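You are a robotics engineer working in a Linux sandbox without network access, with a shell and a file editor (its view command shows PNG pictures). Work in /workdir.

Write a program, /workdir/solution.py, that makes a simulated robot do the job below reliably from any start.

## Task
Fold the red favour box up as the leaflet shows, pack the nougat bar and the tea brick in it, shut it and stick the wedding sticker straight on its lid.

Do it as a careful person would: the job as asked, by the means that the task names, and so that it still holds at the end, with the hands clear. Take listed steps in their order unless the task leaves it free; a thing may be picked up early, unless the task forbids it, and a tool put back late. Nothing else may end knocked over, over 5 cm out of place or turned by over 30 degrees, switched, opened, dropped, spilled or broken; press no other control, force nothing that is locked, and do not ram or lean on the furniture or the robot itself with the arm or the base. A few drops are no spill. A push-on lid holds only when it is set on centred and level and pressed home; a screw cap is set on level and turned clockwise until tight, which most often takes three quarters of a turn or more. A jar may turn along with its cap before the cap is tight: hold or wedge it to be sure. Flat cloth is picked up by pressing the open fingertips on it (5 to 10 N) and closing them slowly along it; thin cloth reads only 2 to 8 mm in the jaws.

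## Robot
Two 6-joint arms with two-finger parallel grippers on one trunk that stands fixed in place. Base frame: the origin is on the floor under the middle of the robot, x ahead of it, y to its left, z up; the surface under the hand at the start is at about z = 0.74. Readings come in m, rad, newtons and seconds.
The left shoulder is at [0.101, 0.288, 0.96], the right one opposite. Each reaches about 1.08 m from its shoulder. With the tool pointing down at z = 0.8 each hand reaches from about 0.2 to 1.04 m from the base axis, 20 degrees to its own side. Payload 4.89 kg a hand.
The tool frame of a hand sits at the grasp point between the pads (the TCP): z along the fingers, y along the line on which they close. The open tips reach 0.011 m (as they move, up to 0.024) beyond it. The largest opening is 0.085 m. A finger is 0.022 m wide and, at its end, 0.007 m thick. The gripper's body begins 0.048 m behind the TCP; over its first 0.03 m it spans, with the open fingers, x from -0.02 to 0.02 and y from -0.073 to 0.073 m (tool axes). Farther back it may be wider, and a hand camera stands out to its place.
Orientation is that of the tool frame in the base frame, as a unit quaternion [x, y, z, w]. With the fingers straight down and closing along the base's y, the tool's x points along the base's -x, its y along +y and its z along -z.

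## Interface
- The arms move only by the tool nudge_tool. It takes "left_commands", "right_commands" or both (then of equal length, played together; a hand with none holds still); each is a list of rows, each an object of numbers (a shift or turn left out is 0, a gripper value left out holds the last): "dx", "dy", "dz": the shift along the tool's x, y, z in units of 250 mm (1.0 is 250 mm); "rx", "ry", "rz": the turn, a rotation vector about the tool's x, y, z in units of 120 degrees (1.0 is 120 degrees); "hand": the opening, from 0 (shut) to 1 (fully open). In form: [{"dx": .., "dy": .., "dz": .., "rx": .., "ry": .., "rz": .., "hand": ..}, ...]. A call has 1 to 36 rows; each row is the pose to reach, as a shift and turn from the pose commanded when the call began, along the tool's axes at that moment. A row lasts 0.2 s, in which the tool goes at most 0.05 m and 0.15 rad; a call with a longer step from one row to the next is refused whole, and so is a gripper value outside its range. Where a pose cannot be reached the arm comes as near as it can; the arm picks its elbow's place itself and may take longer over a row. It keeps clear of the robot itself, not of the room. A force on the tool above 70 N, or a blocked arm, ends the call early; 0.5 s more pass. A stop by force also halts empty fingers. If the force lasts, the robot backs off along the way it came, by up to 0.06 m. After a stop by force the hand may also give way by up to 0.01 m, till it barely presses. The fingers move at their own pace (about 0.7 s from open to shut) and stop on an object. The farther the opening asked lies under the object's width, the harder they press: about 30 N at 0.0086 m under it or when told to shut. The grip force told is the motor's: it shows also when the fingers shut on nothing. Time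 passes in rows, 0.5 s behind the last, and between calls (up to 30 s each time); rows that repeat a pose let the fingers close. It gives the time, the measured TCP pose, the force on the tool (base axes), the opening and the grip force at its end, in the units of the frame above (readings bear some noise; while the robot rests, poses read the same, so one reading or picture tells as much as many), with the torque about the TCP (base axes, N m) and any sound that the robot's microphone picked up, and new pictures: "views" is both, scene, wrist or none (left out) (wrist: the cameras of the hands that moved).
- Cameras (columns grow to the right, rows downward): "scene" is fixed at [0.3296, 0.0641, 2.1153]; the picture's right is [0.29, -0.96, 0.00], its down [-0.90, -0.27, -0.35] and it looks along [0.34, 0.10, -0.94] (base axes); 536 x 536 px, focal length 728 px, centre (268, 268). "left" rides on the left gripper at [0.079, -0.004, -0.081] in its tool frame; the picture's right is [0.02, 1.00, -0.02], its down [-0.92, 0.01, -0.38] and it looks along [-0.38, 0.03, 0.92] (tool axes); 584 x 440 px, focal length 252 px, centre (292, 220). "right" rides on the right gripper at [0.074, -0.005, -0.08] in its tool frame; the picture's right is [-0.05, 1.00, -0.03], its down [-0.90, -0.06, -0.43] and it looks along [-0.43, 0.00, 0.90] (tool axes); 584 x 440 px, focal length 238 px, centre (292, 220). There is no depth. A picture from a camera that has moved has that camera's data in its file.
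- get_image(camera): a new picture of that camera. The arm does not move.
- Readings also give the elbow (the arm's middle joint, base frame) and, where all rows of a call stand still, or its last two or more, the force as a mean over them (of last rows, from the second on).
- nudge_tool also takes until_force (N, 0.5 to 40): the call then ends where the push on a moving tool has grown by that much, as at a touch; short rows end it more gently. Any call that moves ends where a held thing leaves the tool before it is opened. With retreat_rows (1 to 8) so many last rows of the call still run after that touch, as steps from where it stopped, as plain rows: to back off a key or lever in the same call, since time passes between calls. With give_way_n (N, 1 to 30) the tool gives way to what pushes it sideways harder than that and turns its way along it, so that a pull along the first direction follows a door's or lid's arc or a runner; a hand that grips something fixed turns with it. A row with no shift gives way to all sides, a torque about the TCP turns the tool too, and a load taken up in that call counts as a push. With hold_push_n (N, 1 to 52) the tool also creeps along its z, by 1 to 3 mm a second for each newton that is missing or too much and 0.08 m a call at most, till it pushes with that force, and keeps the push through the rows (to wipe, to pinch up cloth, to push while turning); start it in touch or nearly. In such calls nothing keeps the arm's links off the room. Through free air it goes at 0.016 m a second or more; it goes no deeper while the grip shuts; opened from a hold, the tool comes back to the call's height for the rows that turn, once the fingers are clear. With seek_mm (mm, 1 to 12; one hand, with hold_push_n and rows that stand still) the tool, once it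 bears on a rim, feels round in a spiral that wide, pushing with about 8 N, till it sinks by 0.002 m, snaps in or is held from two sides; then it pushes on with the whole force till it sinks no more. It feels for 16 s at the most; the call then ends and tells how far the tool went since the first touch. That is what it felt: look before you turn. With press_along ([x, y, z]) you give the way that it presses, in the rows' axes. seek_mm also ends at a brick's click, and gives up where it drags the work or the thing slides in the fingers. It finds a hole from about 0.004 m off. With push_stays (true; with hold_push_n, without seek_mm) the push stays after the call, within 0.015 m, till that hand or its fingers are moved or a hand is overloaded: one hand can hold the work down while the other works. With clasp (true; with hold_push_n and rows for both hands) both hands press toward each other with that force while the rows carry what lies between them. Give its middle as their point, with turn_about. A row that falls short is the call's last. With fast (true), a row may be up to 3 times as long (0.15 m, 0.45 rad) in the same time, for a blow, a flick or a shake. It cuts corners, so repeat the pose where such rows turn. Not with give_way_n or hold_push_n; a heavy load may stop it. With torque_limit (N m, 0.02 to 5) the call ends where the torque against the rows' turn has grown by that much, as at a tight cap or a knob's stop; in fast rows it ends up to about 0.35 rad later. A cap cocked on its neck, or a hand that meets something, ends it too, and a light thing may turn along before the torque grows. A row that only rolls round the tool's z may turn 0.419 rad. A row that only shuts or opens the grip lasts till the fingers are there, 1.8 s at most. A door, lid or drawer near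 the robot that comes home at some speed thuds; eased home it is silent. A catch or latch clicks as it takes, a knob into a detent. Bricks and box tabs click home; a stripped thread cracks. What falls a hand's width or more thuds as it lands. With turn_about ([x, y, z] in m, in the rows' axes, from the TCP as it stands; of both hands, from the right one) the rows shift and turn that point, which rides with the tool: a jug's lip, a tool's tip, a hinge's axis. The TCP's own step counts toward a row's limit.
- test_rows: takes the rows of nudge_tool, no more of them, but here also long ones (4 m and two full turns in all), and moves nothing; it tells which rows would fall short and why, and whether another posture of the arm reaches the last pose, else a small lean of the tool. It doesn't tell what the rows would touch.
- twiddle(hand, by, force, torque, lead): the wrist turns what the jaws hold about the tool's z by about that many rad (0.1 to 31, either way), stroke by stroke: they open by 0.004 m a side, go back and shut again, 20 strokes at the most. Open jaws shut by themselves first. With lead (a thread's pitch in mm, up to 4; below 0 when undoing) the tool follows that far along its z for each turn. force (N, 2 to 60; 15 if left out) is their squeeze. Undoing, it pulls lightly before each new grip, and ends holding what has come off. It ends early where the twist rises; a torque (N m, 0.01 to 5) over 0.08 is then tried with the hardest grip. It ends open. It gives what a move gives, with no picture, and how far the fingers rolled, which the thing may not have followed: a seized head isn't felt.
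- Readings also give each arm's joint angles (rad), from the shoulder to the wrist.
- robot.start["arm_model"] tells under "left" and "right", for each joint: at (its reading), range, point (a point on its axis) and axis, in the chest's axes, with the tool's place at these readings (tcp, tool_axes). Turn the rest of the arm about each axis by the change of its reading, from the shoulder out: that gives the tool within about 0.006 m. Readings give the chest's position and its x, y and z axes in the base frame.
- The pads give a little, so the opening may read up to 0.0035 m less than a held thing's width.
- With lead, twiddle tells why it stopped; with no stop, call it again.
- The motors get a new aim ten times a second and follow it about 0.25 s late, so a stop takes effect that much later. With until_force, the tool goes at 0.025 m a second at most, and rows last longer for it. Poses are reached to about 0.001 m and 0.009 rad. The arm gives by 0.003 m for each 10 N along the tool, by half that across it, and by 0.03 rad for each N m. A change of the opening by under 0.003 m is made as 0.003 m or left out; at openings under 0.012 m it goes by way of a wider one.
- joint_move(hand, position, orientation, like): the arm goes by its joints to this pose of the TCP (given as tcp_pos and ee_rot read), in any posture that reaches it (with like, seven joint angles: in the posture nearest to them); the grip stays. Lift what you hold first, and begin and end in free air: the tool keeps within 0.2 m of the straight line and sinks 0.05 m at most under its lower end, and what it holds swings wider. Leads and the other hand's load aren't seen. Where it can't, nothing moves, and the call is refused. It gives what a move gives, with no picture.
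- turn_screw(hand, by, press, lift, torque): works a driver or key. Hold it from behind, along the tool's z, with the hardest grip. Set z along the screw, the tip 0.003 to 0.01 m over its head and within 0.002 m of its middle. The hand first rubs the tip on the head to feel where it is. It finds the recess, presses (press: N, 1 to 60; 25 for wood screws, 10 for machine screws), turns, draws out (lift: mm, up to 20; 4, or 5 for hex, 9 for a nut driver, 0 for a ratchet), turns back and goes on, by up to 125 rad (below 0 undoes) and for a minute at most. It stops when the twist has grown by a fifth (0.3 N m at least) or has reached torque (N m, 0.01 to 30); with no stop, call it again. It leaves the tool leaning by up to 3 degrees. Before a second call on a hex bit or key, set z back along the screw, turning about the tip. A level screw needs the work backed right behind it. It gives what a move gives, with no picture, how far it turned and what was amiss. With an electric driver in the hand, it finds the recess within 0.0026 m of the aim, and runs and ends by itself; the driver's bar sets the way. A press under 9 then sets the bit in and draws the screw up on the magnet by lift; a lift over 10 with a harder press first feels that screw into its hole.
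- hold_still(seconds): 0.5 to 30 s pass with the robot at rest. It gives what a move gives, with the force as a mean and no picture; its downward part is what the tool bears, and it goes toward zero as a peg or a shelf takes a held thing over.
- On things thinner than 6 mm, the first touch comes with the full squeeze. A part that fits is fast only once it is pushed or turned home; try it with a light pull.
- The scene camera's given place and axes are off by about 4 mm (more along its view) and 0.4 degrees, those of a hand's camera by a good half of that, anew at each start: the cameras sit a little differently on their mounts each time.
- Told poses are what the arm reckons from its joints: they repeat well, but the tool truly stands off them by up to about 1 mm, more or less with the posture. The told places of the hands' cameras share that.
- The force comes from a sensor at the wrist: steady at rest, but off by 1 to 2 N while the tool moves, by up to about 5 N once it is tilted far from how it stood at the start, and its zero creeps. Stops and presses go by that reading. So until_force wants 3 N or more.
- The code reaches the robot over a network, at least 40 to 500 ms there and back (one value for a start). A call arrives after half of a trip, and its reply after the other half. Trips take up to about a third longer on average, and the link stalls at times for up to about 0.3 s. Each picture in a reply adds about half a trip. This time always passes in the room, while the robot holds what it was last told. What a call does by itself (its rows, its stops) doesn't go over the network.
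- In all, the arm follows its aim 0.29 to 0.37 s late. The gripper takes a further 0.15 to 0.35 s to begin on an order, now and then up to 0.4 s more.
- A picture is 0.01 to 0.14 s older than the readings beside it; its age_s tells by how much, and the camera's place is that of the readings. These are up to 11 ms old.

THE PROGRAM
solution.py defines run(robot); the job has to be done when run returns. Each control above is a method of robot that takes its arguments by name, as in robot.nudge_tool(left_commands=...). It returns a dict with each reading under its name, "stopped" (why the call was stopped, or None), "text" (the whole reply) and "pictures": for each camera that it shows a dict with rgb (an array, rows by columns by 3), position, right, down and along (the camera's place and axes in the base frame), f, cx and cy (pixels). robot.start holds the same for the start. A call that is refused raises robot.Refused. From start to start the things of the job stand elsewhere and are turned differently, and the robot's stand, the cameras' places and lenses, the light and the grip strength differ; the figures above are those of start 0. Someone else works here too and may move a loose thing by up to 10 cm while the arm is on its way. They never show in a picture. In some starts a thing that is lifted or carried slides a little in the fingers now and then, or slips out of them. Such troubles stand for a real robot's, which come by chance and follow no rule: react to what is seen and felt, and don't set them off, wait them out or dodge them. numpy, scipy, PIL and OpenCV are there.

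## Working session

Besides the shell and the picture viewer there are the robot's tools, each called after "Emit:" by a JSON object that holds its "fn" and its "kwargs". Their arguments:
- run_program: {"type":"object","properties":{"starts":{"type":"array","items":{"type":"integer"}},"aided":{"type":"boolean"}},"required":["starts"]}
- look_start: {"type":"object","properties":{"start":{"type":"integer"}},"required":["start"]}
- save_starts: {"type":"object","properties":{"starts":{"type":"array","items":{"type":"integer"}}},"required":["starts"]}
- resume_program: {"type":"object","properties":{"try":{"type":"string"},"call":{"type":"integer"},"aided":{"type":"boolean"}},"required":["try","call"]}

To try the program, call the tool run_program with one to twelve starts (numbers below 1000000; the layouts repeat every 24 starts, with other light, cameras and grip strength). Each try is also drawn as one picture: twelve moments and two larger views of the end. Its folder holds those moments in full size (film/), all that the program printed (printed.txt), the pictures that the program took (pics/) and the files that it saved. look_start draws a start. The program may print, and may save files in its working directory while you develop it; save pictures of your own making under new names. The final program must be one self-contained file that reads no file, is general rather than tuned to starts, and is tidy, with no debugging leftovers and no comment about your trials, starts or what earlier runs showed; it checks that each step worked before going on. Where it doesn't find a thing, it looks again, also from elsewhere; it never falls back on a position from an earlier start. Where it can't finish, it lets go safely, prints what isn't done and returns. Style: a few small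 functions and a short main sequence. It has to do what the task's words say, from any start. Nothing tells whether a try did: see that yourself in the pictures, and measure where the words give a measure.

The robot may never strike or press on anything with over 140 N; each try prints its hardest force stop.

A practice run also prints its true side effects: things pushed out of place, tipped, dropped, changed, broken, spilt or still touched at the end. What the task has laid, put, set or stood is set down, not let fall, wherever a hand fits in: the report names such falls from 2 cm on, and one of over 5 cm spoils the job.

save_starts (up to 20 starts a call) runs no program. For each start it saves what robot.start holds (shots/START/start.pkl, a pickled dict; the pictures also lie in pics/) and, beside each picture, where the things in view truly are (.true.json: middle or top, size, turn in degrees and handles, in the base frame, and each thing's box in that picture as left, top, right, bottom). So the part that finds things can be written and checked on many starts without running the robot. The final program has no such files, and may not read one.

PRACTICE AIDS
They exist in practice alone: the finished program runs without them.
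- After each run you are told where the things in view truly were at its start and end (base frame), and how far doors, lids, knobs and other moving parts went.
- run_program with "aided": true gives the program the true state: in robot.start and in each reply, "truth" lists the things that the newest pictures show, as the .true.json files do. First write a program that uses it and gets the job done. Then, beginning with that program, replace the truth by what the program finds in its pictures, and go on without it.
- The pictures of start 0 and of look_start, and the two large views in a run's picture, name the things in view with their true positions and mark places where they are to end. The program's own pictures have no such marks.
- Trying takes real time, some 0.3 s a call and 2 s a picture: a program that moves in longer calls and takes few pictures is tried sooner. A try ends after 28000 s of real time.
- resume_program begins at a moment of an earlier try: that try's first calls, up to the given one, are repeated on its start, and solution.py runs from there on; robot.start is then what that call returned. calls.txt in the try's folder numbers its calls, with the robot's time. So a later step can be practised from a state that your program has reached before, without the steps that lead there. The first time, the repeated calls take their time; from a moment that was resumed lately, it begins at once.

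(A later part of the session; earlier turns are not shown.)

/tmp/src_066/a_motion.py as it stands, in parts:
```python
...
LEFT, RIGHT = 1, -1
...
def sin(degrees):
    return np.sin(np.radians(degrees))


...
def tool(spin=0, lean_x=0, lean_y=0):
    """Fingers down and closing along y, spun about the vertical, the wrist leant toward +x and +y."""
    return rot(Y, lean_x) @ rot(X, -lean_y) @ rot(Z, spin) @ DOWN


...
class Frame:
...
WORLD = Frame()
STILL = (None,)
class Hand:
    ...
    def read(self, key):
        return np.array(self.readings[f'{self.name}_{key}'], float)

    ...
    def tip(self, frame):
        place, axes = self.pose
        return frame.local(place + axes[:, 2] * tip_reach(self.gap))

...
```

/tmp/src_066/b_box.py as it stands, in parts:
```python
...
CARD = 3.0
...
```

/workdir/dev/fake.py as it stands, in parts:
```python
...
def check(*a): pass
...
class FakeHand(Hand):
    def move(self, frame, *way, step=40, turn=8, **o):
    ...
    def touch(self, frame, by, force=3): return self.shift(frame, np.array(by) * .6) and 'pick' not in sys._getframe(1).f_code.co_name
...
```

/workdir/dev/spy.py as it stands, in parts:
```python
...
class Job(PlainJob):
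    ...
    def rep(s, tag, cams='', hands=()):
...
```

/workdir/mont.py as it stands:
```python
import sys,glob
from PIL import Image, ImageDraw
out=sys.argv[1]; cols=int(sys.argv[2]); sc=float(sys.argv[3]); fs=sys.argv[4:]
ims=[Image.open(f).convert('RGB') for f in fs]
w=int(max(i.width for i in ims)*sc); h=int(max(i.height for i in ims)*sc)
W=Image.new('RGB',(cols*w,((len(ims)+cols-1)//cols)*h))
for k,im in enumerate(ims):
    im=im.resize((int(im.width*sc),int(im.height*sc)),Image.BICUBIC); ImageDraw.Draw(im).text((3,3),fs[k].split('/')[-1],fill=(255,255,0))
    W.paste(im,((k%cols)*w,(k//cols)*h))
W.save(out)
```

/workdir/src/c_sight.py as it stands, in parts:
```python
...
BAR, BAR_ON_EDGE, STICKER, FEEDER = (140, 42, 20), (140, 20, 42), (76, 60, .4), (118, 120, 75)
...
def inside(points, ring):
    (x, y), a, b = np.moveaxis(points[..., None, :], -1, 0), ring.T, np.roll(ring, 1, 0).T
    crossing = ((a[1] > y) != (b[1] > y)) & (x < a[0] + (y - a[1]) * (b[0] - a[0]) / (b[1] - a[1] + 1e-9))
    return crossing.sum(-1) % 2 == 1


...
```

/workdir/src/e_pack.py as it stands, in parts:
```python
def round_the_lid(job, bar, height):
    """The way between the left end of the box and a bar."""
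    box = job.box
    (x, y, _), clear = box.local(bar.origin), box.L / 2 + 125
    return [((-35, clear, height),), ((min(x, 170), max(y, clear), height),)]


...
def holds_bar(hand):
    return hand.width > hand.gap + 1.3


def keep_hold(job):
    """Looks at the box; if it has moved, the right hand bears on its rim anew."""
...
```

View /workdir/v/packed_074.png

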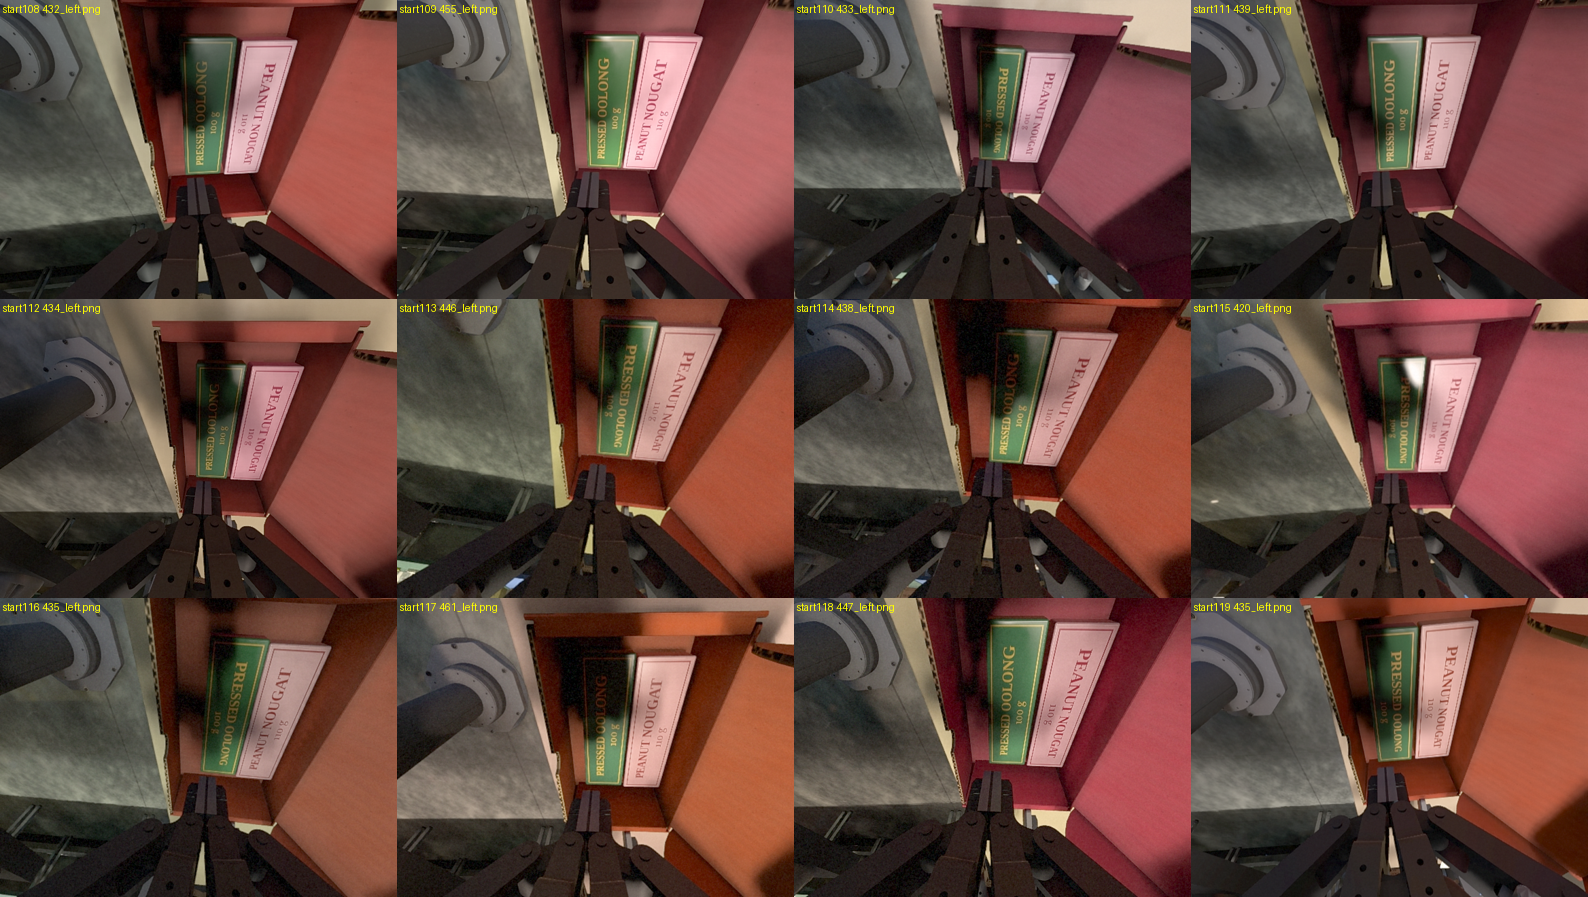

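View /workdir/v/stuck_074.png

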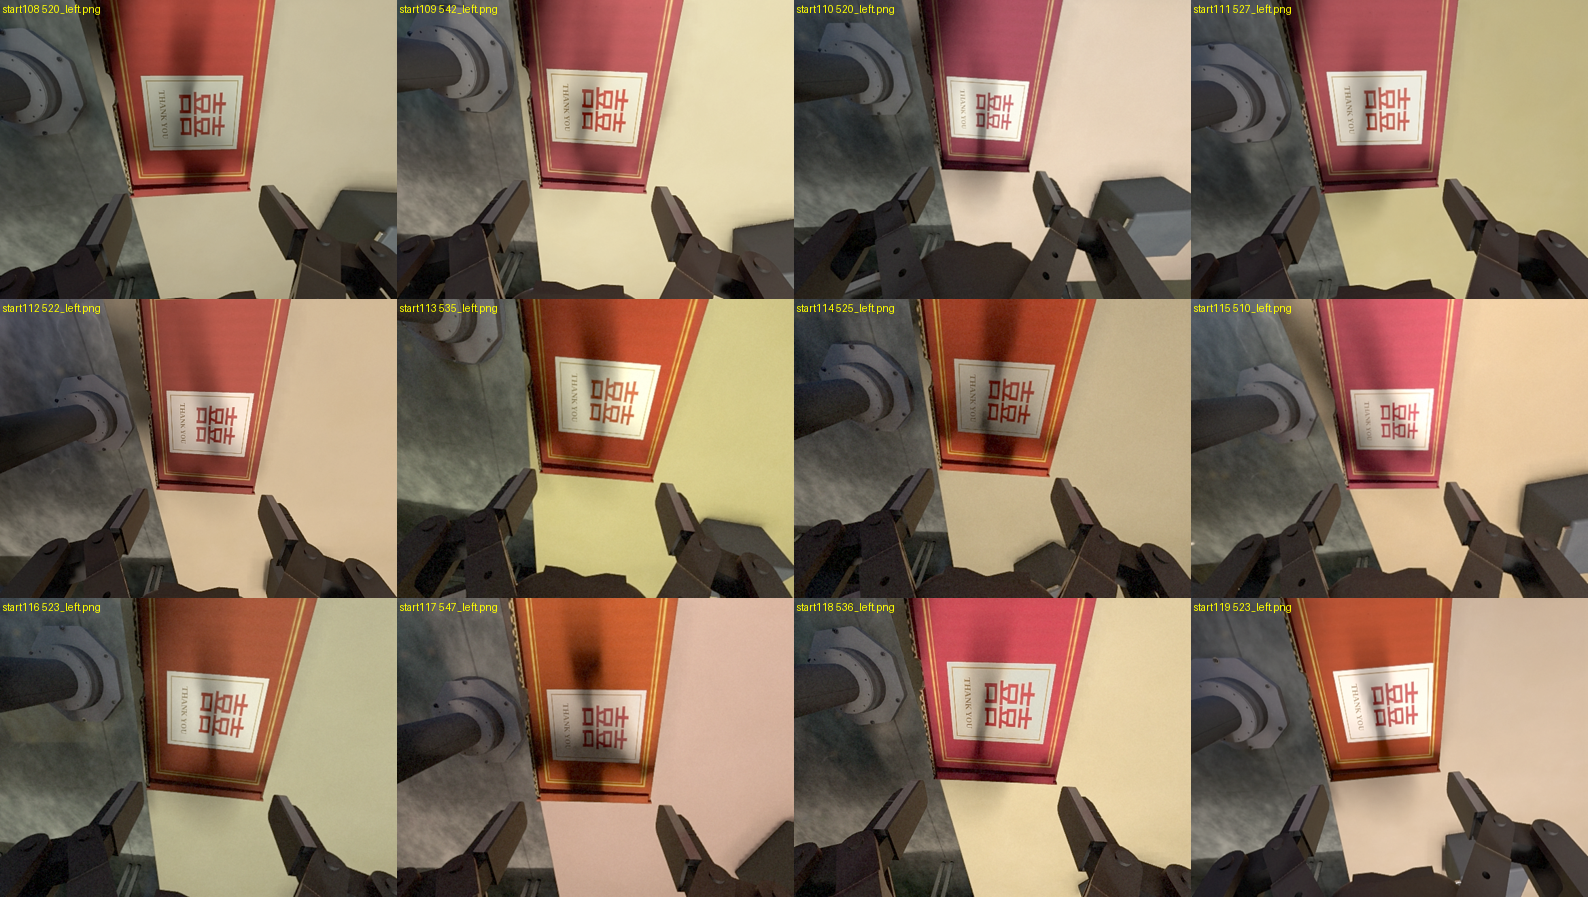

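```bash
cd /workdir && sed -n 340,412p runs/074_start113/calls.txt | tr '\n' ';'; echo; echo; sed -n 385,402p runs/074_start112/calls.txt | tr '\n' ';'; cd runs/074_start113/pics; python3 /workdir/mont.py /workdir/v/m113.png 3 0.85 406_left.png 431_left.png 438_left.png 439_right.png 437_scene.png 446_left.png
```

```text
340 748.2 s get_image;341 748.3 s get_image;342 749.4 s get_image;343 756.8 s nudge_tool;344 758.9 s nudge_tool;345 759.0 s get_image;346 760.6 s nudge_tool;347 763.5 s nudge_tool;348 765.4 s nudge_tool;349 766.9 s nudge_tool;350 770.7 s nudge_tool;351 770.8 s get_image;352 770.9 s get_image;353 771.1 s get_image;354 775.7 s nudge_tool;355 777.2 s nudge_tool;356 784.5 s nudge_tool;357 786.5 s nudge_tool;358 789.2 s nudge_tool;359 791.3 s nudge_tool;360 791.3 s get_image;361 793.0 s nudge_tool;362 795.3 s nudge_tool;363 798.1 s nudge_tool;364 799.4 s nudge_tool;365 803.4 s nudge_tool;366 804.3 s nudge_tool;367 806.2 s nudge_tool;368 807.9 s nudge_tool;369 807.9 s get_image;370 811.1 s nudge_tool;371 814.6 s nudge_tool;372 814.7 s get_image;373 814.8 s get_image;374 814.9 s get_image;375 816.0 s get_image;376 824.0 s nudge_tool;377 827.6 s nudge_tool;378 829.9 s nudge_tool;379 831.1 s nudge_tool;380 836.0 s nudge_tool;381 836.9 s nudge_tool;382 838.0 s nudge_tool;383 839.0 s nudge_tool;384 841.1 s nudge_tool;385 844.3 s nudge_tool;386 847.8 s nudge_tool;387 847.8 s get_image;388 848.0 s get_image;389 848.1 s get_image;390 849.2 s get_image;391 857.1 s nudge_tool;392 859.1 s nudge_tool;393 859.2 s get_image;394 860.9 s nudge_tool;395 863.8 s nudge_tool;396 865.6 s nudge_tool;397 867.1 s nudge_tool;398 870.6 s nudge_tool;399 870.6 s get_image;400 870.8 s get_image;401 870.9 s get_image;402 875.3 s nudge_tool;403 876.6 s nudge_tool;404 882.2 s nudge_tool;405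 884.3 s nudge_tool;406 886.5 s nudge_tool;407 888.0 s nudge_tool;408 888.1 s get_image;409 891.4 s nudge_tool;410 892.3 s nudge_tool;411 893.2 s nudge_tool;412 894.0 s nudge_tool;

385 880.7 s nudge_tool;386 883.3 s nudge_tool;387 884.9 s nudge_tool;388 888.0 s nudge_tool;389 888.1 s get_image;390 888.2 s get_image;391 888.4 s get_image;392 892.7 s nudge_tool;393 894.0 s nudge_tool;394 899.4 s nudge_tool;395 901.5 s nudge_tool;396 903.9 s nudge_tool;397 905.6 s nudge_tool;398 905.7 s get_image;399 909.0 s nudge_tool;400 910.1 s nudge_tool;401 911.1 s nudge_tool;402 912.0 s nudge_tool;
```

View /workdir/v/m113.png

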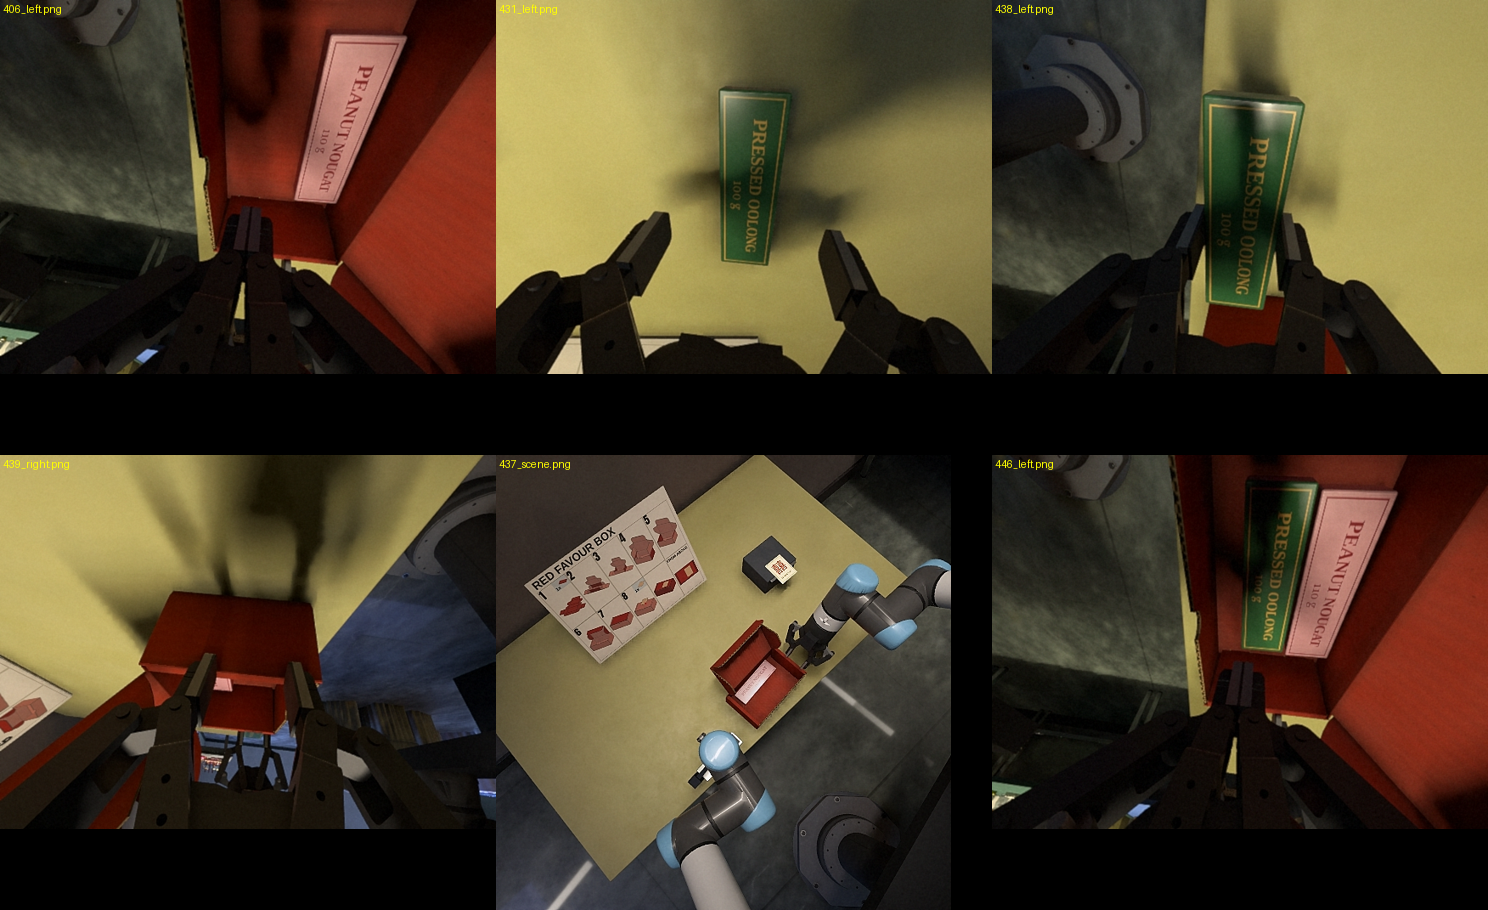

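```bash
cd /workdir && ls runs/073_start99 | head -20 | tr '\n' ' '; echo; cat dev/spy.py; cat mkd.sh; cat dev/x.py
```

```text
0021_survey.pkl 0022_sticker.pkl 0023_bars.pkl 0032_look.pkl 0043_look.pkl 0050_look.pkl 0061_look.pkl 0086_look.pkl 0097_look.pkl 0109_look.pkl 0113_look.pkl 0120_look.pkl 0123_look.pkl 0131_look.pkl 0143_look.pkl 0150_look.pkl 0153_look.pkl 0161_look.pkl 0174_look.pkl 0193_look.pkl 


import pickle, sys, copy, time
np.set_printoptions(precision=1, suppress=True, linewidth=200)
def log(*a, to='log.txt'):
    with open(to, 'a') as f: f.write(' '.join(map(str, a)) + '\n')
NAMES = {'front wall': ('wall', -1), 'back wall': ('wall', 1), 'lid': 'lid', 'tuck flap': 'tuck'}
SHORT = {('wall', -1): 'F', ('wall', 1): 'B', 'lid': 'lid', 'tuck': 'tuck'}
for _n, _s in (('left', 1), ('right', -1)):
    for _k, _f, _a in (('front ear', ('ear', -1), 'fe'), ('back ear', ('ear', 1), 'be'), ('outer wall', ('outer',), 'o'), ('wall top', ('rim',), 't'), ('inner wall', ('inner',), 'i'), ('lid wing', ('wing',), 'w')):
        NAMES[f'{_n} {_k}'] = (*_f, _s); SHORT[(*_f, _s)] = _n[0].upper() + _a
def caller(skip=()):
    f = sys._getframe(2)
    while f.f_code.co_name in ('f', 'nudge', 'move', 'shift', 'touch', 'push', 'press', 'grip', 'wait', 'view', 'look', 'angle', '<listcomp>', *skip): f = f.f_back
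    return f'{f.f_code.co_name}:{f.f_lineno}'
class Spy:
    def __init__(s, robot):
        s.r = robot; s.start = robot.start; s.Refused = robot.Refused; s.n = 0; s.T = {}; s.note(robot.start); s.job = None
    def note(s, o):
        for k in o.get('truth') or []: s.T[k['name'].replace('red favour box ', '')] = dict(k, n=s.n)
    def __getattr__(s, name):
        def f(**kw):
            s.n += 1
            o = getattr(s.r, name)(**kw)
            if o.get('pictures'): s.note(o); s.pic = list(o['pictures'].values())[0]
            st = o.get('stopped') or ''; who = caller()
            if st and TOUCHED not in st and (LOST not in st or 'bar' in who or 'stick' in who): log(f'  #{s.n} {who} stopped:', st[:110])
            for l in o.get('text', '').split('\n'):
                if any(w in l.lower() for w in ('heard', 'short', 'crack')): log(f'  #{s.n} {who}', l[:160])
            if name == 'nudge_tool' and s.job.box:
                h = s.job.hand[1 if 'left_commands' in kw else -1]; h.readings.update(o); B = s.job.box
                log(f'#{s.n} {who}', "%s:%.0f,%.0f,%.1f f%.0f,%.0f,%.0f g%.1f" % (h.name[0], *h.tip(B), *h.force(B), h.width), 'T' * (TOUCHED in st) + 'L' * (LOST in st), to='trace.txt')
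            return o
        return f
PlainJob = Job
class Job(PlainJob):
    FIX = False; TOL = 6
    def __init__(s, robot):
        super().__init__(Spy(robot)); s.robot.job = s; s.kept = []; s.was = {}; s.trueH = None
    def view(s, camera):
        v = super().view(camera); p = s.robot.pic
        s.kept.append(dict({k: p[k] for k in p if k != 'rgb'}, camera=camera, png=cv2.imencode('.png', p['rgb'])[1], hidden=cv2.imencode('.png', v.hidden)[1]))
        return v
    def state(s): return copy.deepcopy(dict(box=vars(s.box) if s.box else None, errors=s.errors, tints=s.tints, edge=vars(s.edge) if s.edge else None, n=s.robot.n))
    def resume(s, *paths):
        tip = s.hand[1].tip(WORLD) + s.hand[-1].tip(WORLD)
        s.restore(min(('/workdir/runs/' + p for p in paths), key=lambda p: np.linalg.norm(sum(h[0] for h in pickle.load(open(p, 'rb'))['hands'].values()) - tip)))
    def restore(s, path):
        d = pickle.load(open(path, 'rb'))['after']; s.box = Box(Z, 0, Z); vars(s.box).update(d['box']); s.errors = d['errors']; s.tints = d.get('tints', {}); s.edge = Frame(**d['edge']); s.robot.n = d['n']
        s.hand[1].wait(.5)
        for h in s.hand.values(): h.gap = h.width if h.width > 4 else 0
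    def fresh(s, n0): return {k: v for k, v in s.robot.T.items() if v['n'] > n0}
    def record(s, name, fn, *args, **kw):
        s.kept = []; before = s.state(); out = None
        try: out = fn(*args, **kw)
        finally:
            T = s.fresh(before['n'])
            pickle.dump(dict(before=before, after=s.state(), args=[vars(a) if isinstance(a, Frame) else a for a in args], kw=kw, pics=s.kept, T=T, allT=s.robot.T,
                             hands={d: (h.tip(WORLD), h.axes(WORLD), h.width) for d, h in s.hand.items()}), open(f'{s.robot.n:04d}_{name}.pkl', 'wb'))
        return out, T
    def true_pose(s, T):
        b = T['red favour box']; yaw = (b['yaw'] + 180) % 180 - 90
        if 'left outer wall' in T and 'right outer wall' in T:
            d = np.subtract(T['left outer wall']['pivot'], T['right outer wall']['pivot']); yaw = np.degrees(np.arctan2(-d[0], d[1]))
        return np.array(b['centre']) * 1000 - 1.5 * Z, yaw, b['tilt']
    def changes(s, T, flaps=()):
        now = {NAMES[k]: v['now'] for k, v in T.items() if k in NAMES}
        out = [f'{SHORT[k]}={v:.0f}' for k, v in now.items() if k not in flaps and abs(v - s.was.get(k, 0)) > s.TOL]
        s.was.update({k: v for k, v in now.items() if k in flaps or abs(v - s.was.get(k, 0)) > s.TOL})
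        return now, ' '.join(sorted(out))
    def survey(s):
        _, T = s.record('survey', super().survey); B = s.box
        if T:
            o, yaw, _ = s.true_pose(T); P = lambda k: np.array(T[k]['pivot']) * 1000
            H = np.mean([np.linalg.norm(P(a + ' wall top') - P(a + ' outer wall')) for a in ('left', 'right') if a + ' wall top' in T and a + ' outer wall' in T])
            log('survey err', B.origin - o, f'{B.yaw - yaw:.1f}', 'LWH', np.array([B.L, B.W, B.H]), np.array([B.L, B.W, B.H]) - [*np.array(T['red favour box']['size'][:2]) * 1000, H])
        else: log('survey', B.origin, f'{B.yaw:.1f}', np.array([B.L, B.W, B.H]))
    def look(s, *flaps, **kw):
        B = s.box; was = Frame(B.origin, B.yaw)
        out, T = s.record('look', super().look, *flaps, **kw); now, ch = s.changes(T, flaps); t = []
        d = was.local(B.origin)
        if np.hypot(*d[:2]) > 5 or abs(B.yaw - was.yaw) > 2: t.append('mv %.0f,%.0f/%.0f' % (*d[:2], B.yaw - was.yaw))
        if 'red favour box' in T:
            o, yaw, tilt = s.true_pose(T); e = -B.local(o); bad = np.hypot(*e[:2]) > 3 or abs(B.yaw - yaw) > 1.6
            if np.hypot(*e[:2]) > 2.4 or abs(B.yaw - yaw) > 1.2: t.append('err %.1f,%.1f/%.1f' % (*e[:2], B.yaw - yaw) + '!!' * int(bad))
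            if tilt or e[2] < -3: t.append(f'tilt{tilt}/z{-e[2]:.0f}')
            if bad and s.FIX: B.origin[:2], B.yaw = o[:2], yaw
        for k in flaps:
            bad = k in now and abs(B.folds[k] - now[k]) > 7
            t.append(f'{SHORT[k]}={B.folds[k]:.0f}' + (f'({now[k]:.0f})' if k in now else '') + '!!' * int(bad))
            if bad and s.FIX: B.folds[k] = now[k]
        if t or ch: log(f'#{s.robot.n}', caller().split(':')[0], *t, '|' * bool(ch), ch)
        return out
    def rep(s, tag, cams='', hands=()):
        n0 = s.robot.n; B = s.box
        if s.robot.T: s.record('rep', lambda tag: [s.view({'s': 'scene', 'l': 'left', 'r': 'right'}[c]) for c in cams], tag)
        T = s.fresh(n0); t = []
        if 'red favour box' in T:
            o, yaw, tilt = s.true_pose(T); e = B.local(o)
            if np.linalg.norm(e) > 4 or abs(yaw - B.yaw) > 1.6: t.append('box %.0f,%.0f,%.0f/%.0f/%d' % (*e, yaw - B.yaw, tilt))
        for k in ('nougat bar', 'tea brick', 'wedding sticker'):
            if k in T and np.linalg.norm(np.array(T[k]['centre']) * 1000 - s.hand[hands[0]].tip(WORLD)) < 110 and tag not in ('pressed', 'shut', 'held'):
                t.append('%s %.0f,%.0f,%.0f/%.0f/%d' % (k[0], *B.local(np.array(T[k]['centre']) * 1000), (T[k]['yaw'] - B.yaw) % 180 - 90, T[k]['tilt']))
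        log(f' #{s.robot.n}', tag, *["%.0f,%.0f,%.0f f%.0f,%.0f,%.0f g%.0f" % (*h.tip(B), *h.force(B), h.width) for h in (s.hand[d] for d in hands)], *t, s.changes(T)[1])
    def compare(s, what, found, T, names, add=0):
        for f in found:
            c = [(np.linalg.norm(np.array(T[k]['centre']) * 1000 - f.origin), k) for k in names if k in T] if f else []
            if not c: log(f'#{s.robot.n}', what, f and f.origin.round()); continue
            k = min(c)[1]; e = -f.local(np.array(T[k]['centre']) * 1000); a = (f.yaw - T[k]['yaw'] - add + 90) % 180 - 90
            if np.linalg.norm(e) > (4 if 'near' in what else 10) or abs(a) > (1.5 if 'near' in what else 7): log(f'#{s.robot.n}', what, k[:3], 'err', e, f'{a:.1f}')
    def loose_bars(s, *a):
        out, T = s.record('bars', super().loose_bars, *a); s.compare('bars', out, T, ('nougat bar', 'tea brick')); return out
    def bar_near(s, *a):
        out, T = s.record('barnear', super().bar_near, *a); s.compare('bar near', [out], T, ('nougat bar', 'tea brick')); return out
    def packed_bars(s):
        out, T = s.record('packed', super().packed_bars)
        log(f'#{s.robot.n} in box', *['%.0f,%.0f' % tuple(b[:2]) for b in out], '|', *['%s %.0f,%.0f,%.0f' % (k[0], *p) for k in ('nougat bar', 'tea brick') if k in T for p in [s.box.local(np.array(T[k]['centre']) * 1000)] if np.hypot(*p[:2]) < 120])
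        return out
    def stuck_sticker(s, *a):
        out, T = s.record('stuck', super().stuck_sticker, *a); B = s.box; k = T.get('wedding sticker')
        log(f'#{s.robot.n} stuck', out and '%.0f,%.0f/%.1f' % (*B.local(out.origin)[:2], out.yaw - B.yaw), k and '(%.0f,%.0f/%.0f/%d)' % (*B.local(np.array(k['centre']) * 1000)[:2], (k['yaw'] - B.yaw) % 180 - 90, k['tilt']) or ''); return out
    def sticker(s):
        out, T = s.record('sticker', super().sticker); s.compare('sticker', [out], T, ('wedding sticker',), 90); return out
    def sticker_near(s, *a):
        out, T = s.record('stnear', super().sticker_near, *a); s.compare('sticker near', [out], T, ('wedding sticker',), 90); return out
def run(robot):
    t0 = time.time()
    try:
        main(robot); log('DONE', round(time.time() - t0))
    except Exception as e:
        import traceback
        log('EXC', repr(e), [f'{f.name}:{f.lineno}' for f in traceback.extract_tb(e.__traceback__)][2:])
def main(robot):
    job = Job(robot); job.survey(); fold_box(job); pack(job); shut_lid(job); stick_on(job); job.park()
#!/bin/bash
# development build: the sources plus the spy
cd /workdir; cat src/[a-e]_*.py dev/spy.py "$@" > solution.py; python3 -m py_compile solution.py


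def main(robot):
    job = Job(robot); job.resume('068_start78/0122_look.pkl', '068_start80/0112_look.pkl'); job.TOL = 1
    box = job.box; side = LEFT if ('ear', FRONT, LEFT) in box.folds else RIGHT; hand = job.hand[side]
    job.view('scene')
    other = job.hand[-side]; let_go(other, box, 40)
    bear_on(other, box, np.array([0, -side * (box.L / 2 + box.H + 20), CARD]), tool(90 * side, 0, -side * 6), 76, 45)
    job.rep('hold', 'slr', [-side])
    behind = 24 + box.H * cos(min(box.folds['wall', BACK], 90)) / 2 - .45 * box.W * sin(min(box.folds['ear', BACK, side], -10))
    way = [((box.W / 2 + x, side * (box.L / 2 - 3.5 + y), z), tool(0, lean_x, side * lean_y), 0)
           for x, y, z, lean_x, lean_y in [
               (-30, 72, 75, 0, 48), (behind, 62, 42, 0, 48), (behind, 26, 15, 0, 50), (0, 28, 15, -3, 50),
               (-20, 26, 16, -10, 50), (-34, 16, 18, -14, 50), (-38, 4, 18, -15, 50), (-38, -12, 18, -15, 50),
               (-34, -23, 15, -15, 49), (-27, -30, 11, -15, 48)]]
    hand.move(box, ((-50, side * (box.L / 2 + 40), 110), tool(0, -5, side * 25), 0))
    for k, w in enumerate(way):
        hand.move(box, w, step=10); job.rep(str(k) + ' %.0f' % hand.slack(box, w[0], w[1]), 's' + hand.name[0], [side])
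    hand.move(box, *[STILL] * 15)
    hand.move(box, *way[-2:4:-1], ((0, side * (box.L / 2 + 40), 50),), step=15)
    stand_by(job, side); job.rep('end', 'slr', [side])
```

```bash
cd /workdir && for d in runs/073_start* runs/072_start*; do echo $d $(grep -m1 -o 'LWH.*' $d/log.txt | cut -c1-60); grep -n 'set_bar_down' $d/trace.txt | grep -i -E 'until|touch|asked' | cut -c1-230; done 2>&1 | head -70; grep -n 'set_bar_down' runs/073_start99/trace.txt | head -20 | cut -c1-250
```

```text
runs/073_start100 LWH [188.4 107.2 66.4] [0.4 0.2 0.2]
runs/073_start101 LWH [192.4 117.7 59.6] [ 0.4 0.7 -0.2]
runs/073_start102 LWH [197.4 113.6 64.9] [ 0.4 0.6 -0.4]
runs/073_start103 LWH [191.7 118.3 66.8] [-0.3 0.3 0.2]
runs/073_start104 LWH [179.4 108.5 67.3] [0.4 0.5 0.1]
runs/073_start105 LWH [184.2 119.4 62.2] [1.2 0.4 0.2]
runs/073_start106 LWH [188.3 114.5 65.8] [0.3 0.5 0.6]
runs/073_start107 LWH [193.2 108.6 62.1] [ 0.2 0.6 -0.6]
runs/073_start92 LWH [203.6 115.5 60.5] [ 0.6 0.5 -0.4]
runs/073_start99 LWH [193.6 108.7 63.4] [ 0.6 0.7 -0.1]
runs/072_start78 LWH [197.4 113.7 65.1] [0.4 0.7 0.2]
runs/072_start80 LWH [179.9 108.7 67.4] [0.9 0.7 0.2]
runs/072_start87 LWH [195.6 116.5 62. ] [-0.4 -0.5 0.1]
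runs/072_start92 LWH [203.8 115.6 60.5] [ 0.8 0.6 -0.4]
runs/072_start93 LWH [185.8 108. 62.3] [-0.2 -0. -0.1]
runs/072_start94 LWH [184.7 114.6 64. ] [-0.3 0.6 0.1]
runs/072_start95 LWH [183.1 110.3 64.3] [1.1 1.3 0.4]
runs/072_start96 LWH [194.6 111.9 62.7] [-0.4 -0.1 -0.4]
runs/072_start97 LWH [197.1 113.7 64.2] [-0.9 -0.3 -0.2]
runs/072_start98 LWH [196.8 111.9 65.5] [0.8 0.9 0.2]
243:#377 set_bar_down:1407 l:-35,222,40.3 f0,0,-1 g40.8 
244:#381 set_bar_down:1409 l:-30,0,92.7 f0,1,-2 g40.8 
245:#383 set_bar_down:1412 l:-0,0,81.9 f-0,-0,-1 g40.8 
246:#384 set_bar_down:1413 l:-0,-1,9.8 f0,-1,1 g40.8 T
247:#386 set_bar_down:1415 l:-0,-0,9.9 f0,0,-1 g46.4 
248:#387 set_bar_down:1416 l:-25,-0,93.9 f0,-0,-0 g47.6 
274:#421 set_bar_down:1407 l:-35,222,39.8 f0,-0,-1 g42.0 
275:#425 set_bar_down:1409 l:-30,0,93.8 f-0,0,-1 g42.0 
276:#427 set_bar_down:1412 l:-14,-1,81.5 f-0,0,-1 g42.0 
277:#428 set_bar_down:1413 l:-13,-0,26.2 f0,-0,1 g42.0 T
278:#430 set_bar_down:1415 l:-13,-0,27.2 f-0,0,1 g49.7 
279:#431 set_bar_down:1416 l:-25,0,93.3 f-0,-0,-1 g49.7 
```

```bash
cd /workdir && for d in runs/073_start* runs/072_start* runs/068_start*; do echo ${d#runs/} $(grep -m1 -o 'LWH \[[^]]*\]' $d/log.txt) $(grep 'set_bar_down' $d/trace.txt | grep ' T' | awk '{print $1,$3,$5}') '|' $(grep 'in box' $d/log.txt | tail -1 | cut -d'|' -f2); done; grep -n "def set_bar_down" -A18 src/*.py | cut -c1-170; grep -n "def slide_bar" -A10 src/*.py | cut -c1-170
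```

```text
073_start100 LWH [188.4 107.2 66.4] #369 l:1,0,12.2 g41.2 #404 l:-14,0,26.7 g42.0 | n 30,-1,14 t -16,1,14
073_start101 LWH [192.4 117.7 59.6] #367 l:0,0,10.9 g41.2 #411 l:-9,0,24.3 g42.0 | n 36,-0,14 t -10,0,14
073_start102 LWH [197.4 113.6 64.9] #368 l:1,0,10.4 g40.8 #419 l:-12,-0,23.8 g42.0 | n 32,-1,12 t -14,-0,12
073_start103 LWH [191.7 118.3 66.8] #368 l:-1,-0,10.3 g41.2 #403 l:-9,0,31.1 g41.9 | n 37,0,13 t -18,3,13
073_start104 LWH [179.4 108.5 67.3] #375 l:-0,-0,10.4 g40.8 #419 l:-14,-1,26.0 g41.9 | n 31,-2,13 t -16,-1,13
073_start105 LWH [184.2 119.4 62.2] #399 l:-0,-0,10.6 g40.9 #443 l:-8,1,24.8 g41.9 | n 37,-1,14 t -8,1,14
073_start106 LWH [188.3 114.5 65.8] #357 l:1,1,10.7 g41.3 #401 l:-11,0,23.5 g42.0 | n 34,-1,13 t -12,0,13
073_start107 LWH [193.2 108.6 62.1] #372 l:-0,-0,11.8 g40.9 #422 l:-14,0,26.4 g41.9 | n 28,-1,14 t -15,1,14
073_start92 LWH [203.6 115.5 60.5] #367 l:-0,-0,8.5 g41.1 #423 l:-10,-1,24.6 g42.1 | n 35,-2,14 t -12,-2,14
073_start99 LWH [193.6 108.7 63.4] #384 l:-0,-1,9.8 g40.8 #428 l:-13,-0,26.2 g42.0 | n 31,1,13 t -15,1,13
072_start78 LWH [197.4 113.7 65.1] #379 l:-0,0,9.5 g41.1 #428 l:-11,-0,26.0 g42.0 | n 33,-1,13 t -12,0,13
072_start80 LWH [179.9 108.7 67.4] #359 l:0,-0,11.1 g40.8 #402 l:-13,1,26.2 g42.1 | n 30,-2,13 t -15,2,13
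072_start87 LWH [195.6 116.5 62. ] #369 l:-1,0,9.5 g40.7 #407 l:-9,0,29.4 g42.1 | n 35,-1,13 t -9,-0,13
072_start92 LWH [203.8 115.6 60.5] |
072_start93 LWH [185.8 108. 62.3] #387 l:0,0,10.5 g41.2 #453 l:-15,1,27.5 g41.8 | n 28,-0,14 t -16,1,14
072_start94 LWH [184.7 114.6 64. ] #366 l:-0,0,10.5 g41.0 #423 l:-10,0,24.1 g42.1 | n 32,-1,13 t -11,0,13
072_start95 LWH [183.1 110.3 64.3] #367 l:-0,1,10.1 g41.3 #425 l:-12,-0,25.6 g42.0 | n 32,-1,14 t -13,-0,14
072_start96 LWH [194.6 111.9 62.7] #390 l:-1,-0,9.0 g41.3 #437 l:-12,-0,25.6 g42.1 | n 32,0,13 t -12,1,13
072_start97 LWH [197.1 113.7 64.2] #390 l:0,0,10.3 g40.9 #428 l:-11,-0,25.3 g41.9 | n 32,-1,14 t -12,-0,14
072_start98 LWH [196.8 111.9 65.5] #381 l:0,-0,10.0 g40.8 #430 l:-13,0,25.8 g42.1 | n 32,-1,13 t -15,1,13
068_start78 LWH [197.3 113.6 65.1] |
068_start80 LWH [179.9 108.8 67.4] |
068_start84 LWH [194.8 115.2 61.7] #364 l:-0,-0,16.5 g40.7 #393 l:-10,1,25.1 g42.0 | n 35,-1,13 t -10,1,13
068_start85 LWH [203. 108.3 65. ] #362 l:-1,-0,13.6 g41.1 #404 l:-14,1,26.3 g42.0 | n 30,-3,14 t -15,2,14
068_start86 LWH [186.6 107.5 60.1] #370 l:1,-0,10.4 g40.8 #399 l:-15,0,26.7 g42.0 | n 28,-2,13 t -17,1,13
068_start87 LWH [195.6 116.5 62. ] #380 l:-0,-0,28.9 g40.7 #461 l:-12,1,32.2 g42.1 | n 31,-3,13 t -20,-1,13
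068_start88 LWH [191.6 109.2 58.4] #367 l:-1,0,10.6 g41.2 #405 l:-14,0,26.1 g42.1 | n 33,1,13 t -16,0,13
068_start89 LWH [198.1 116.7 69.4] #363 l:0,-1,10.6 g41.3 #403 l:-10,0,24.8 g42.1 | n 36,0,14 t -10,1,14
068_start90 LWH [185.4 114.9 57.2] #348 l:-0,1,9.9 g40.9 #388 l:-11,-0,25.0 g41.8 | n 31,1,13 t -12,0,13
068_start91 LWH [203.3 110.1 58.5] #357 l:-0,1,9.8 g40.7 #395 l:-13,0,25.8 g42.0 | n 33,-0,14 t -14,1,14
src/e_pack.py:67:def set_bar_down(job, x):
src/e_pack.py-68-    """Carries the bar low to the box's end, over its wall, and lowers it until it meets something."""
src/e_pack.py-69-    box, hand = job.box, job.hand[LEFT]
src/e_pack.py-70-    near, far = round_the_lid(job, Frame(hand.tip(WORLD)), hand.tip(box)[2])
src/e_pack.py-71-    high, lean = hand.tip(box)[2] + box.H - 10, np.clip(-x - 5.5, 0, 11)
src/e_pack.py-72-    hand.move(box, far, (*near, tool(-90)), step=20)
src/e_pack.py-73-    keep_hold(job)
src/e_pack.py-74-    hand.move(box, ((-30, box.L / 2 + 100, high),), ((-30, 0, high), tool(-90, lean)), step=20)
src/e_pack.py-75-    job.rep('over', 'l', [1])
src/e_pack.py-76-    if holds_bar(hand):
src/e_pack.py-77-        hand.move(box, ((x, 0, high - 12),), step=10)
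src/e_pack.py-78-        hand.touch(box, -(box.H + 15) * Z, 7)
src/e_pack.py-79-        job.rep('down', 'l', [1])
src/e_pack.py-80-        hand.move(box, (hand.tip(box) + Z, None, hand.width + 7), *[STILL] * 4)
src/e_pack.py-81-        hand.move(box, ((x + 20 * sin(lean), 0, max(50, hand.tip(box)[2])),), ((-25, 0, high),), step=10)
src/e_pack.py-82-
src/e_pack.py-83-
src/e_pack.py-84-def look_into_box(job):
src/e_pack.py-85-    job.hand[LEFT].move(job.box, ((-25, -15, job.box.H + 25), tool(-90, 0, 15), 0), STILL, STILL)
src/e_pack.py:89:def slide_bar(job, middle, x):
src/e_pack.py-90-    """Draws a packed bar to this place across the box, and to the middle along it."""
src/e_pack.py-91-    box, hand = job.box, job.hand[LEFT]
src/e_pack.py-92-    place = middle - 10 * X
src/e_pack.py-93-    hand.move(box, ((min(place[0], 0), place[1], box.H + 15), tool(-90, -place[0] / 2)))
src/e_pack.py-94-    hand.move(box, (place + 22 * Z,), step=5, until_force=5)
src/e_pack.py-95-    drag(hand, box, 30, (x - 10, 0), tool(-90, 5 - x / 2))
src/e_pack.py-96-    hand.move(box, ((-20, 0, box.H + 20),), step=15)
src/e_pack.py-97-
src/e_pack.py-98-
src/e_pack.py-99-def pack(job):
```

```bash
cd /workdir && python3 - <<'E'
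p='src/e_pack.py'
s=open(p).read()
a=s.index('def set_bar_down'); b=s.index('def look_into_box')
s=s[:a]+'''def packing_lean(x):
    """How far the wrist leans toward the lid so that the knuckles pass the front wall."""
    return np.clip(-x - 5.5, 0, 11)


def lower_bar(job, x):
    """Lowers the bar as far as the hand fits in; where it catches on a wall or the other bar, again a little aside."""
    box, hand = job.box, job.hand[LEFT]
    y, height = 0, hand.tip(box)[2] - 17
    for aside in (9, -9, 0):
        hand.move(box, ((x, y, height + 5), tool(-90, packing_lean(x))), step=10)
        hand.touch(box, -(height + 5) * Z, 7)
        height = hand.tip(box)[2]
        job.rep('down', 'l', [1])
        if height < CARD + BAR[2] + 3 + packing_lean(x) / 3:
            return
        x, y = (x, aside) if height > 45 else (x - 2.5, y)
    check(height < 55, 'a bar does not go into the box')


def set_bar_down(job, x):
    """Carries the bar low to the box's end and over its wall, and lets go of it inside."""
    box, hand = job.box, job.hand[LEFT]
    near, far = round_the_lid(job, Frame(hand.tip(WORLD)), hand.tip(box)[2])
    high, lean = hand.tip(box)[2] + box.H - 10, packing_lean(x)
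    hand.move(box, far, (*near, tool(-90)), step=20)
    keep_hold(job)
    hand.move(box, ((-30, box.L / 2 + 100, high),), ((-30, 0, high), tool(-90, lean)), step=20)
    job.rep('over', 'l', [1])
    if holds_bar(hand):
        lower_bar(job, x)
        x, y, height = hand.tip(box)
        hand.move(box, ((x, y, height + 1), None, hand.width + 7), *[STILL] * 4)
        hand.move(box, ((x + 20 * sin(packing_lean(x)), y, max(50, height)),), ((-25, 0, high),), step=10)


'''+s[b:]
open(p,'w').write(s)
E
./mkd.sh
```

```text
(no output)
```

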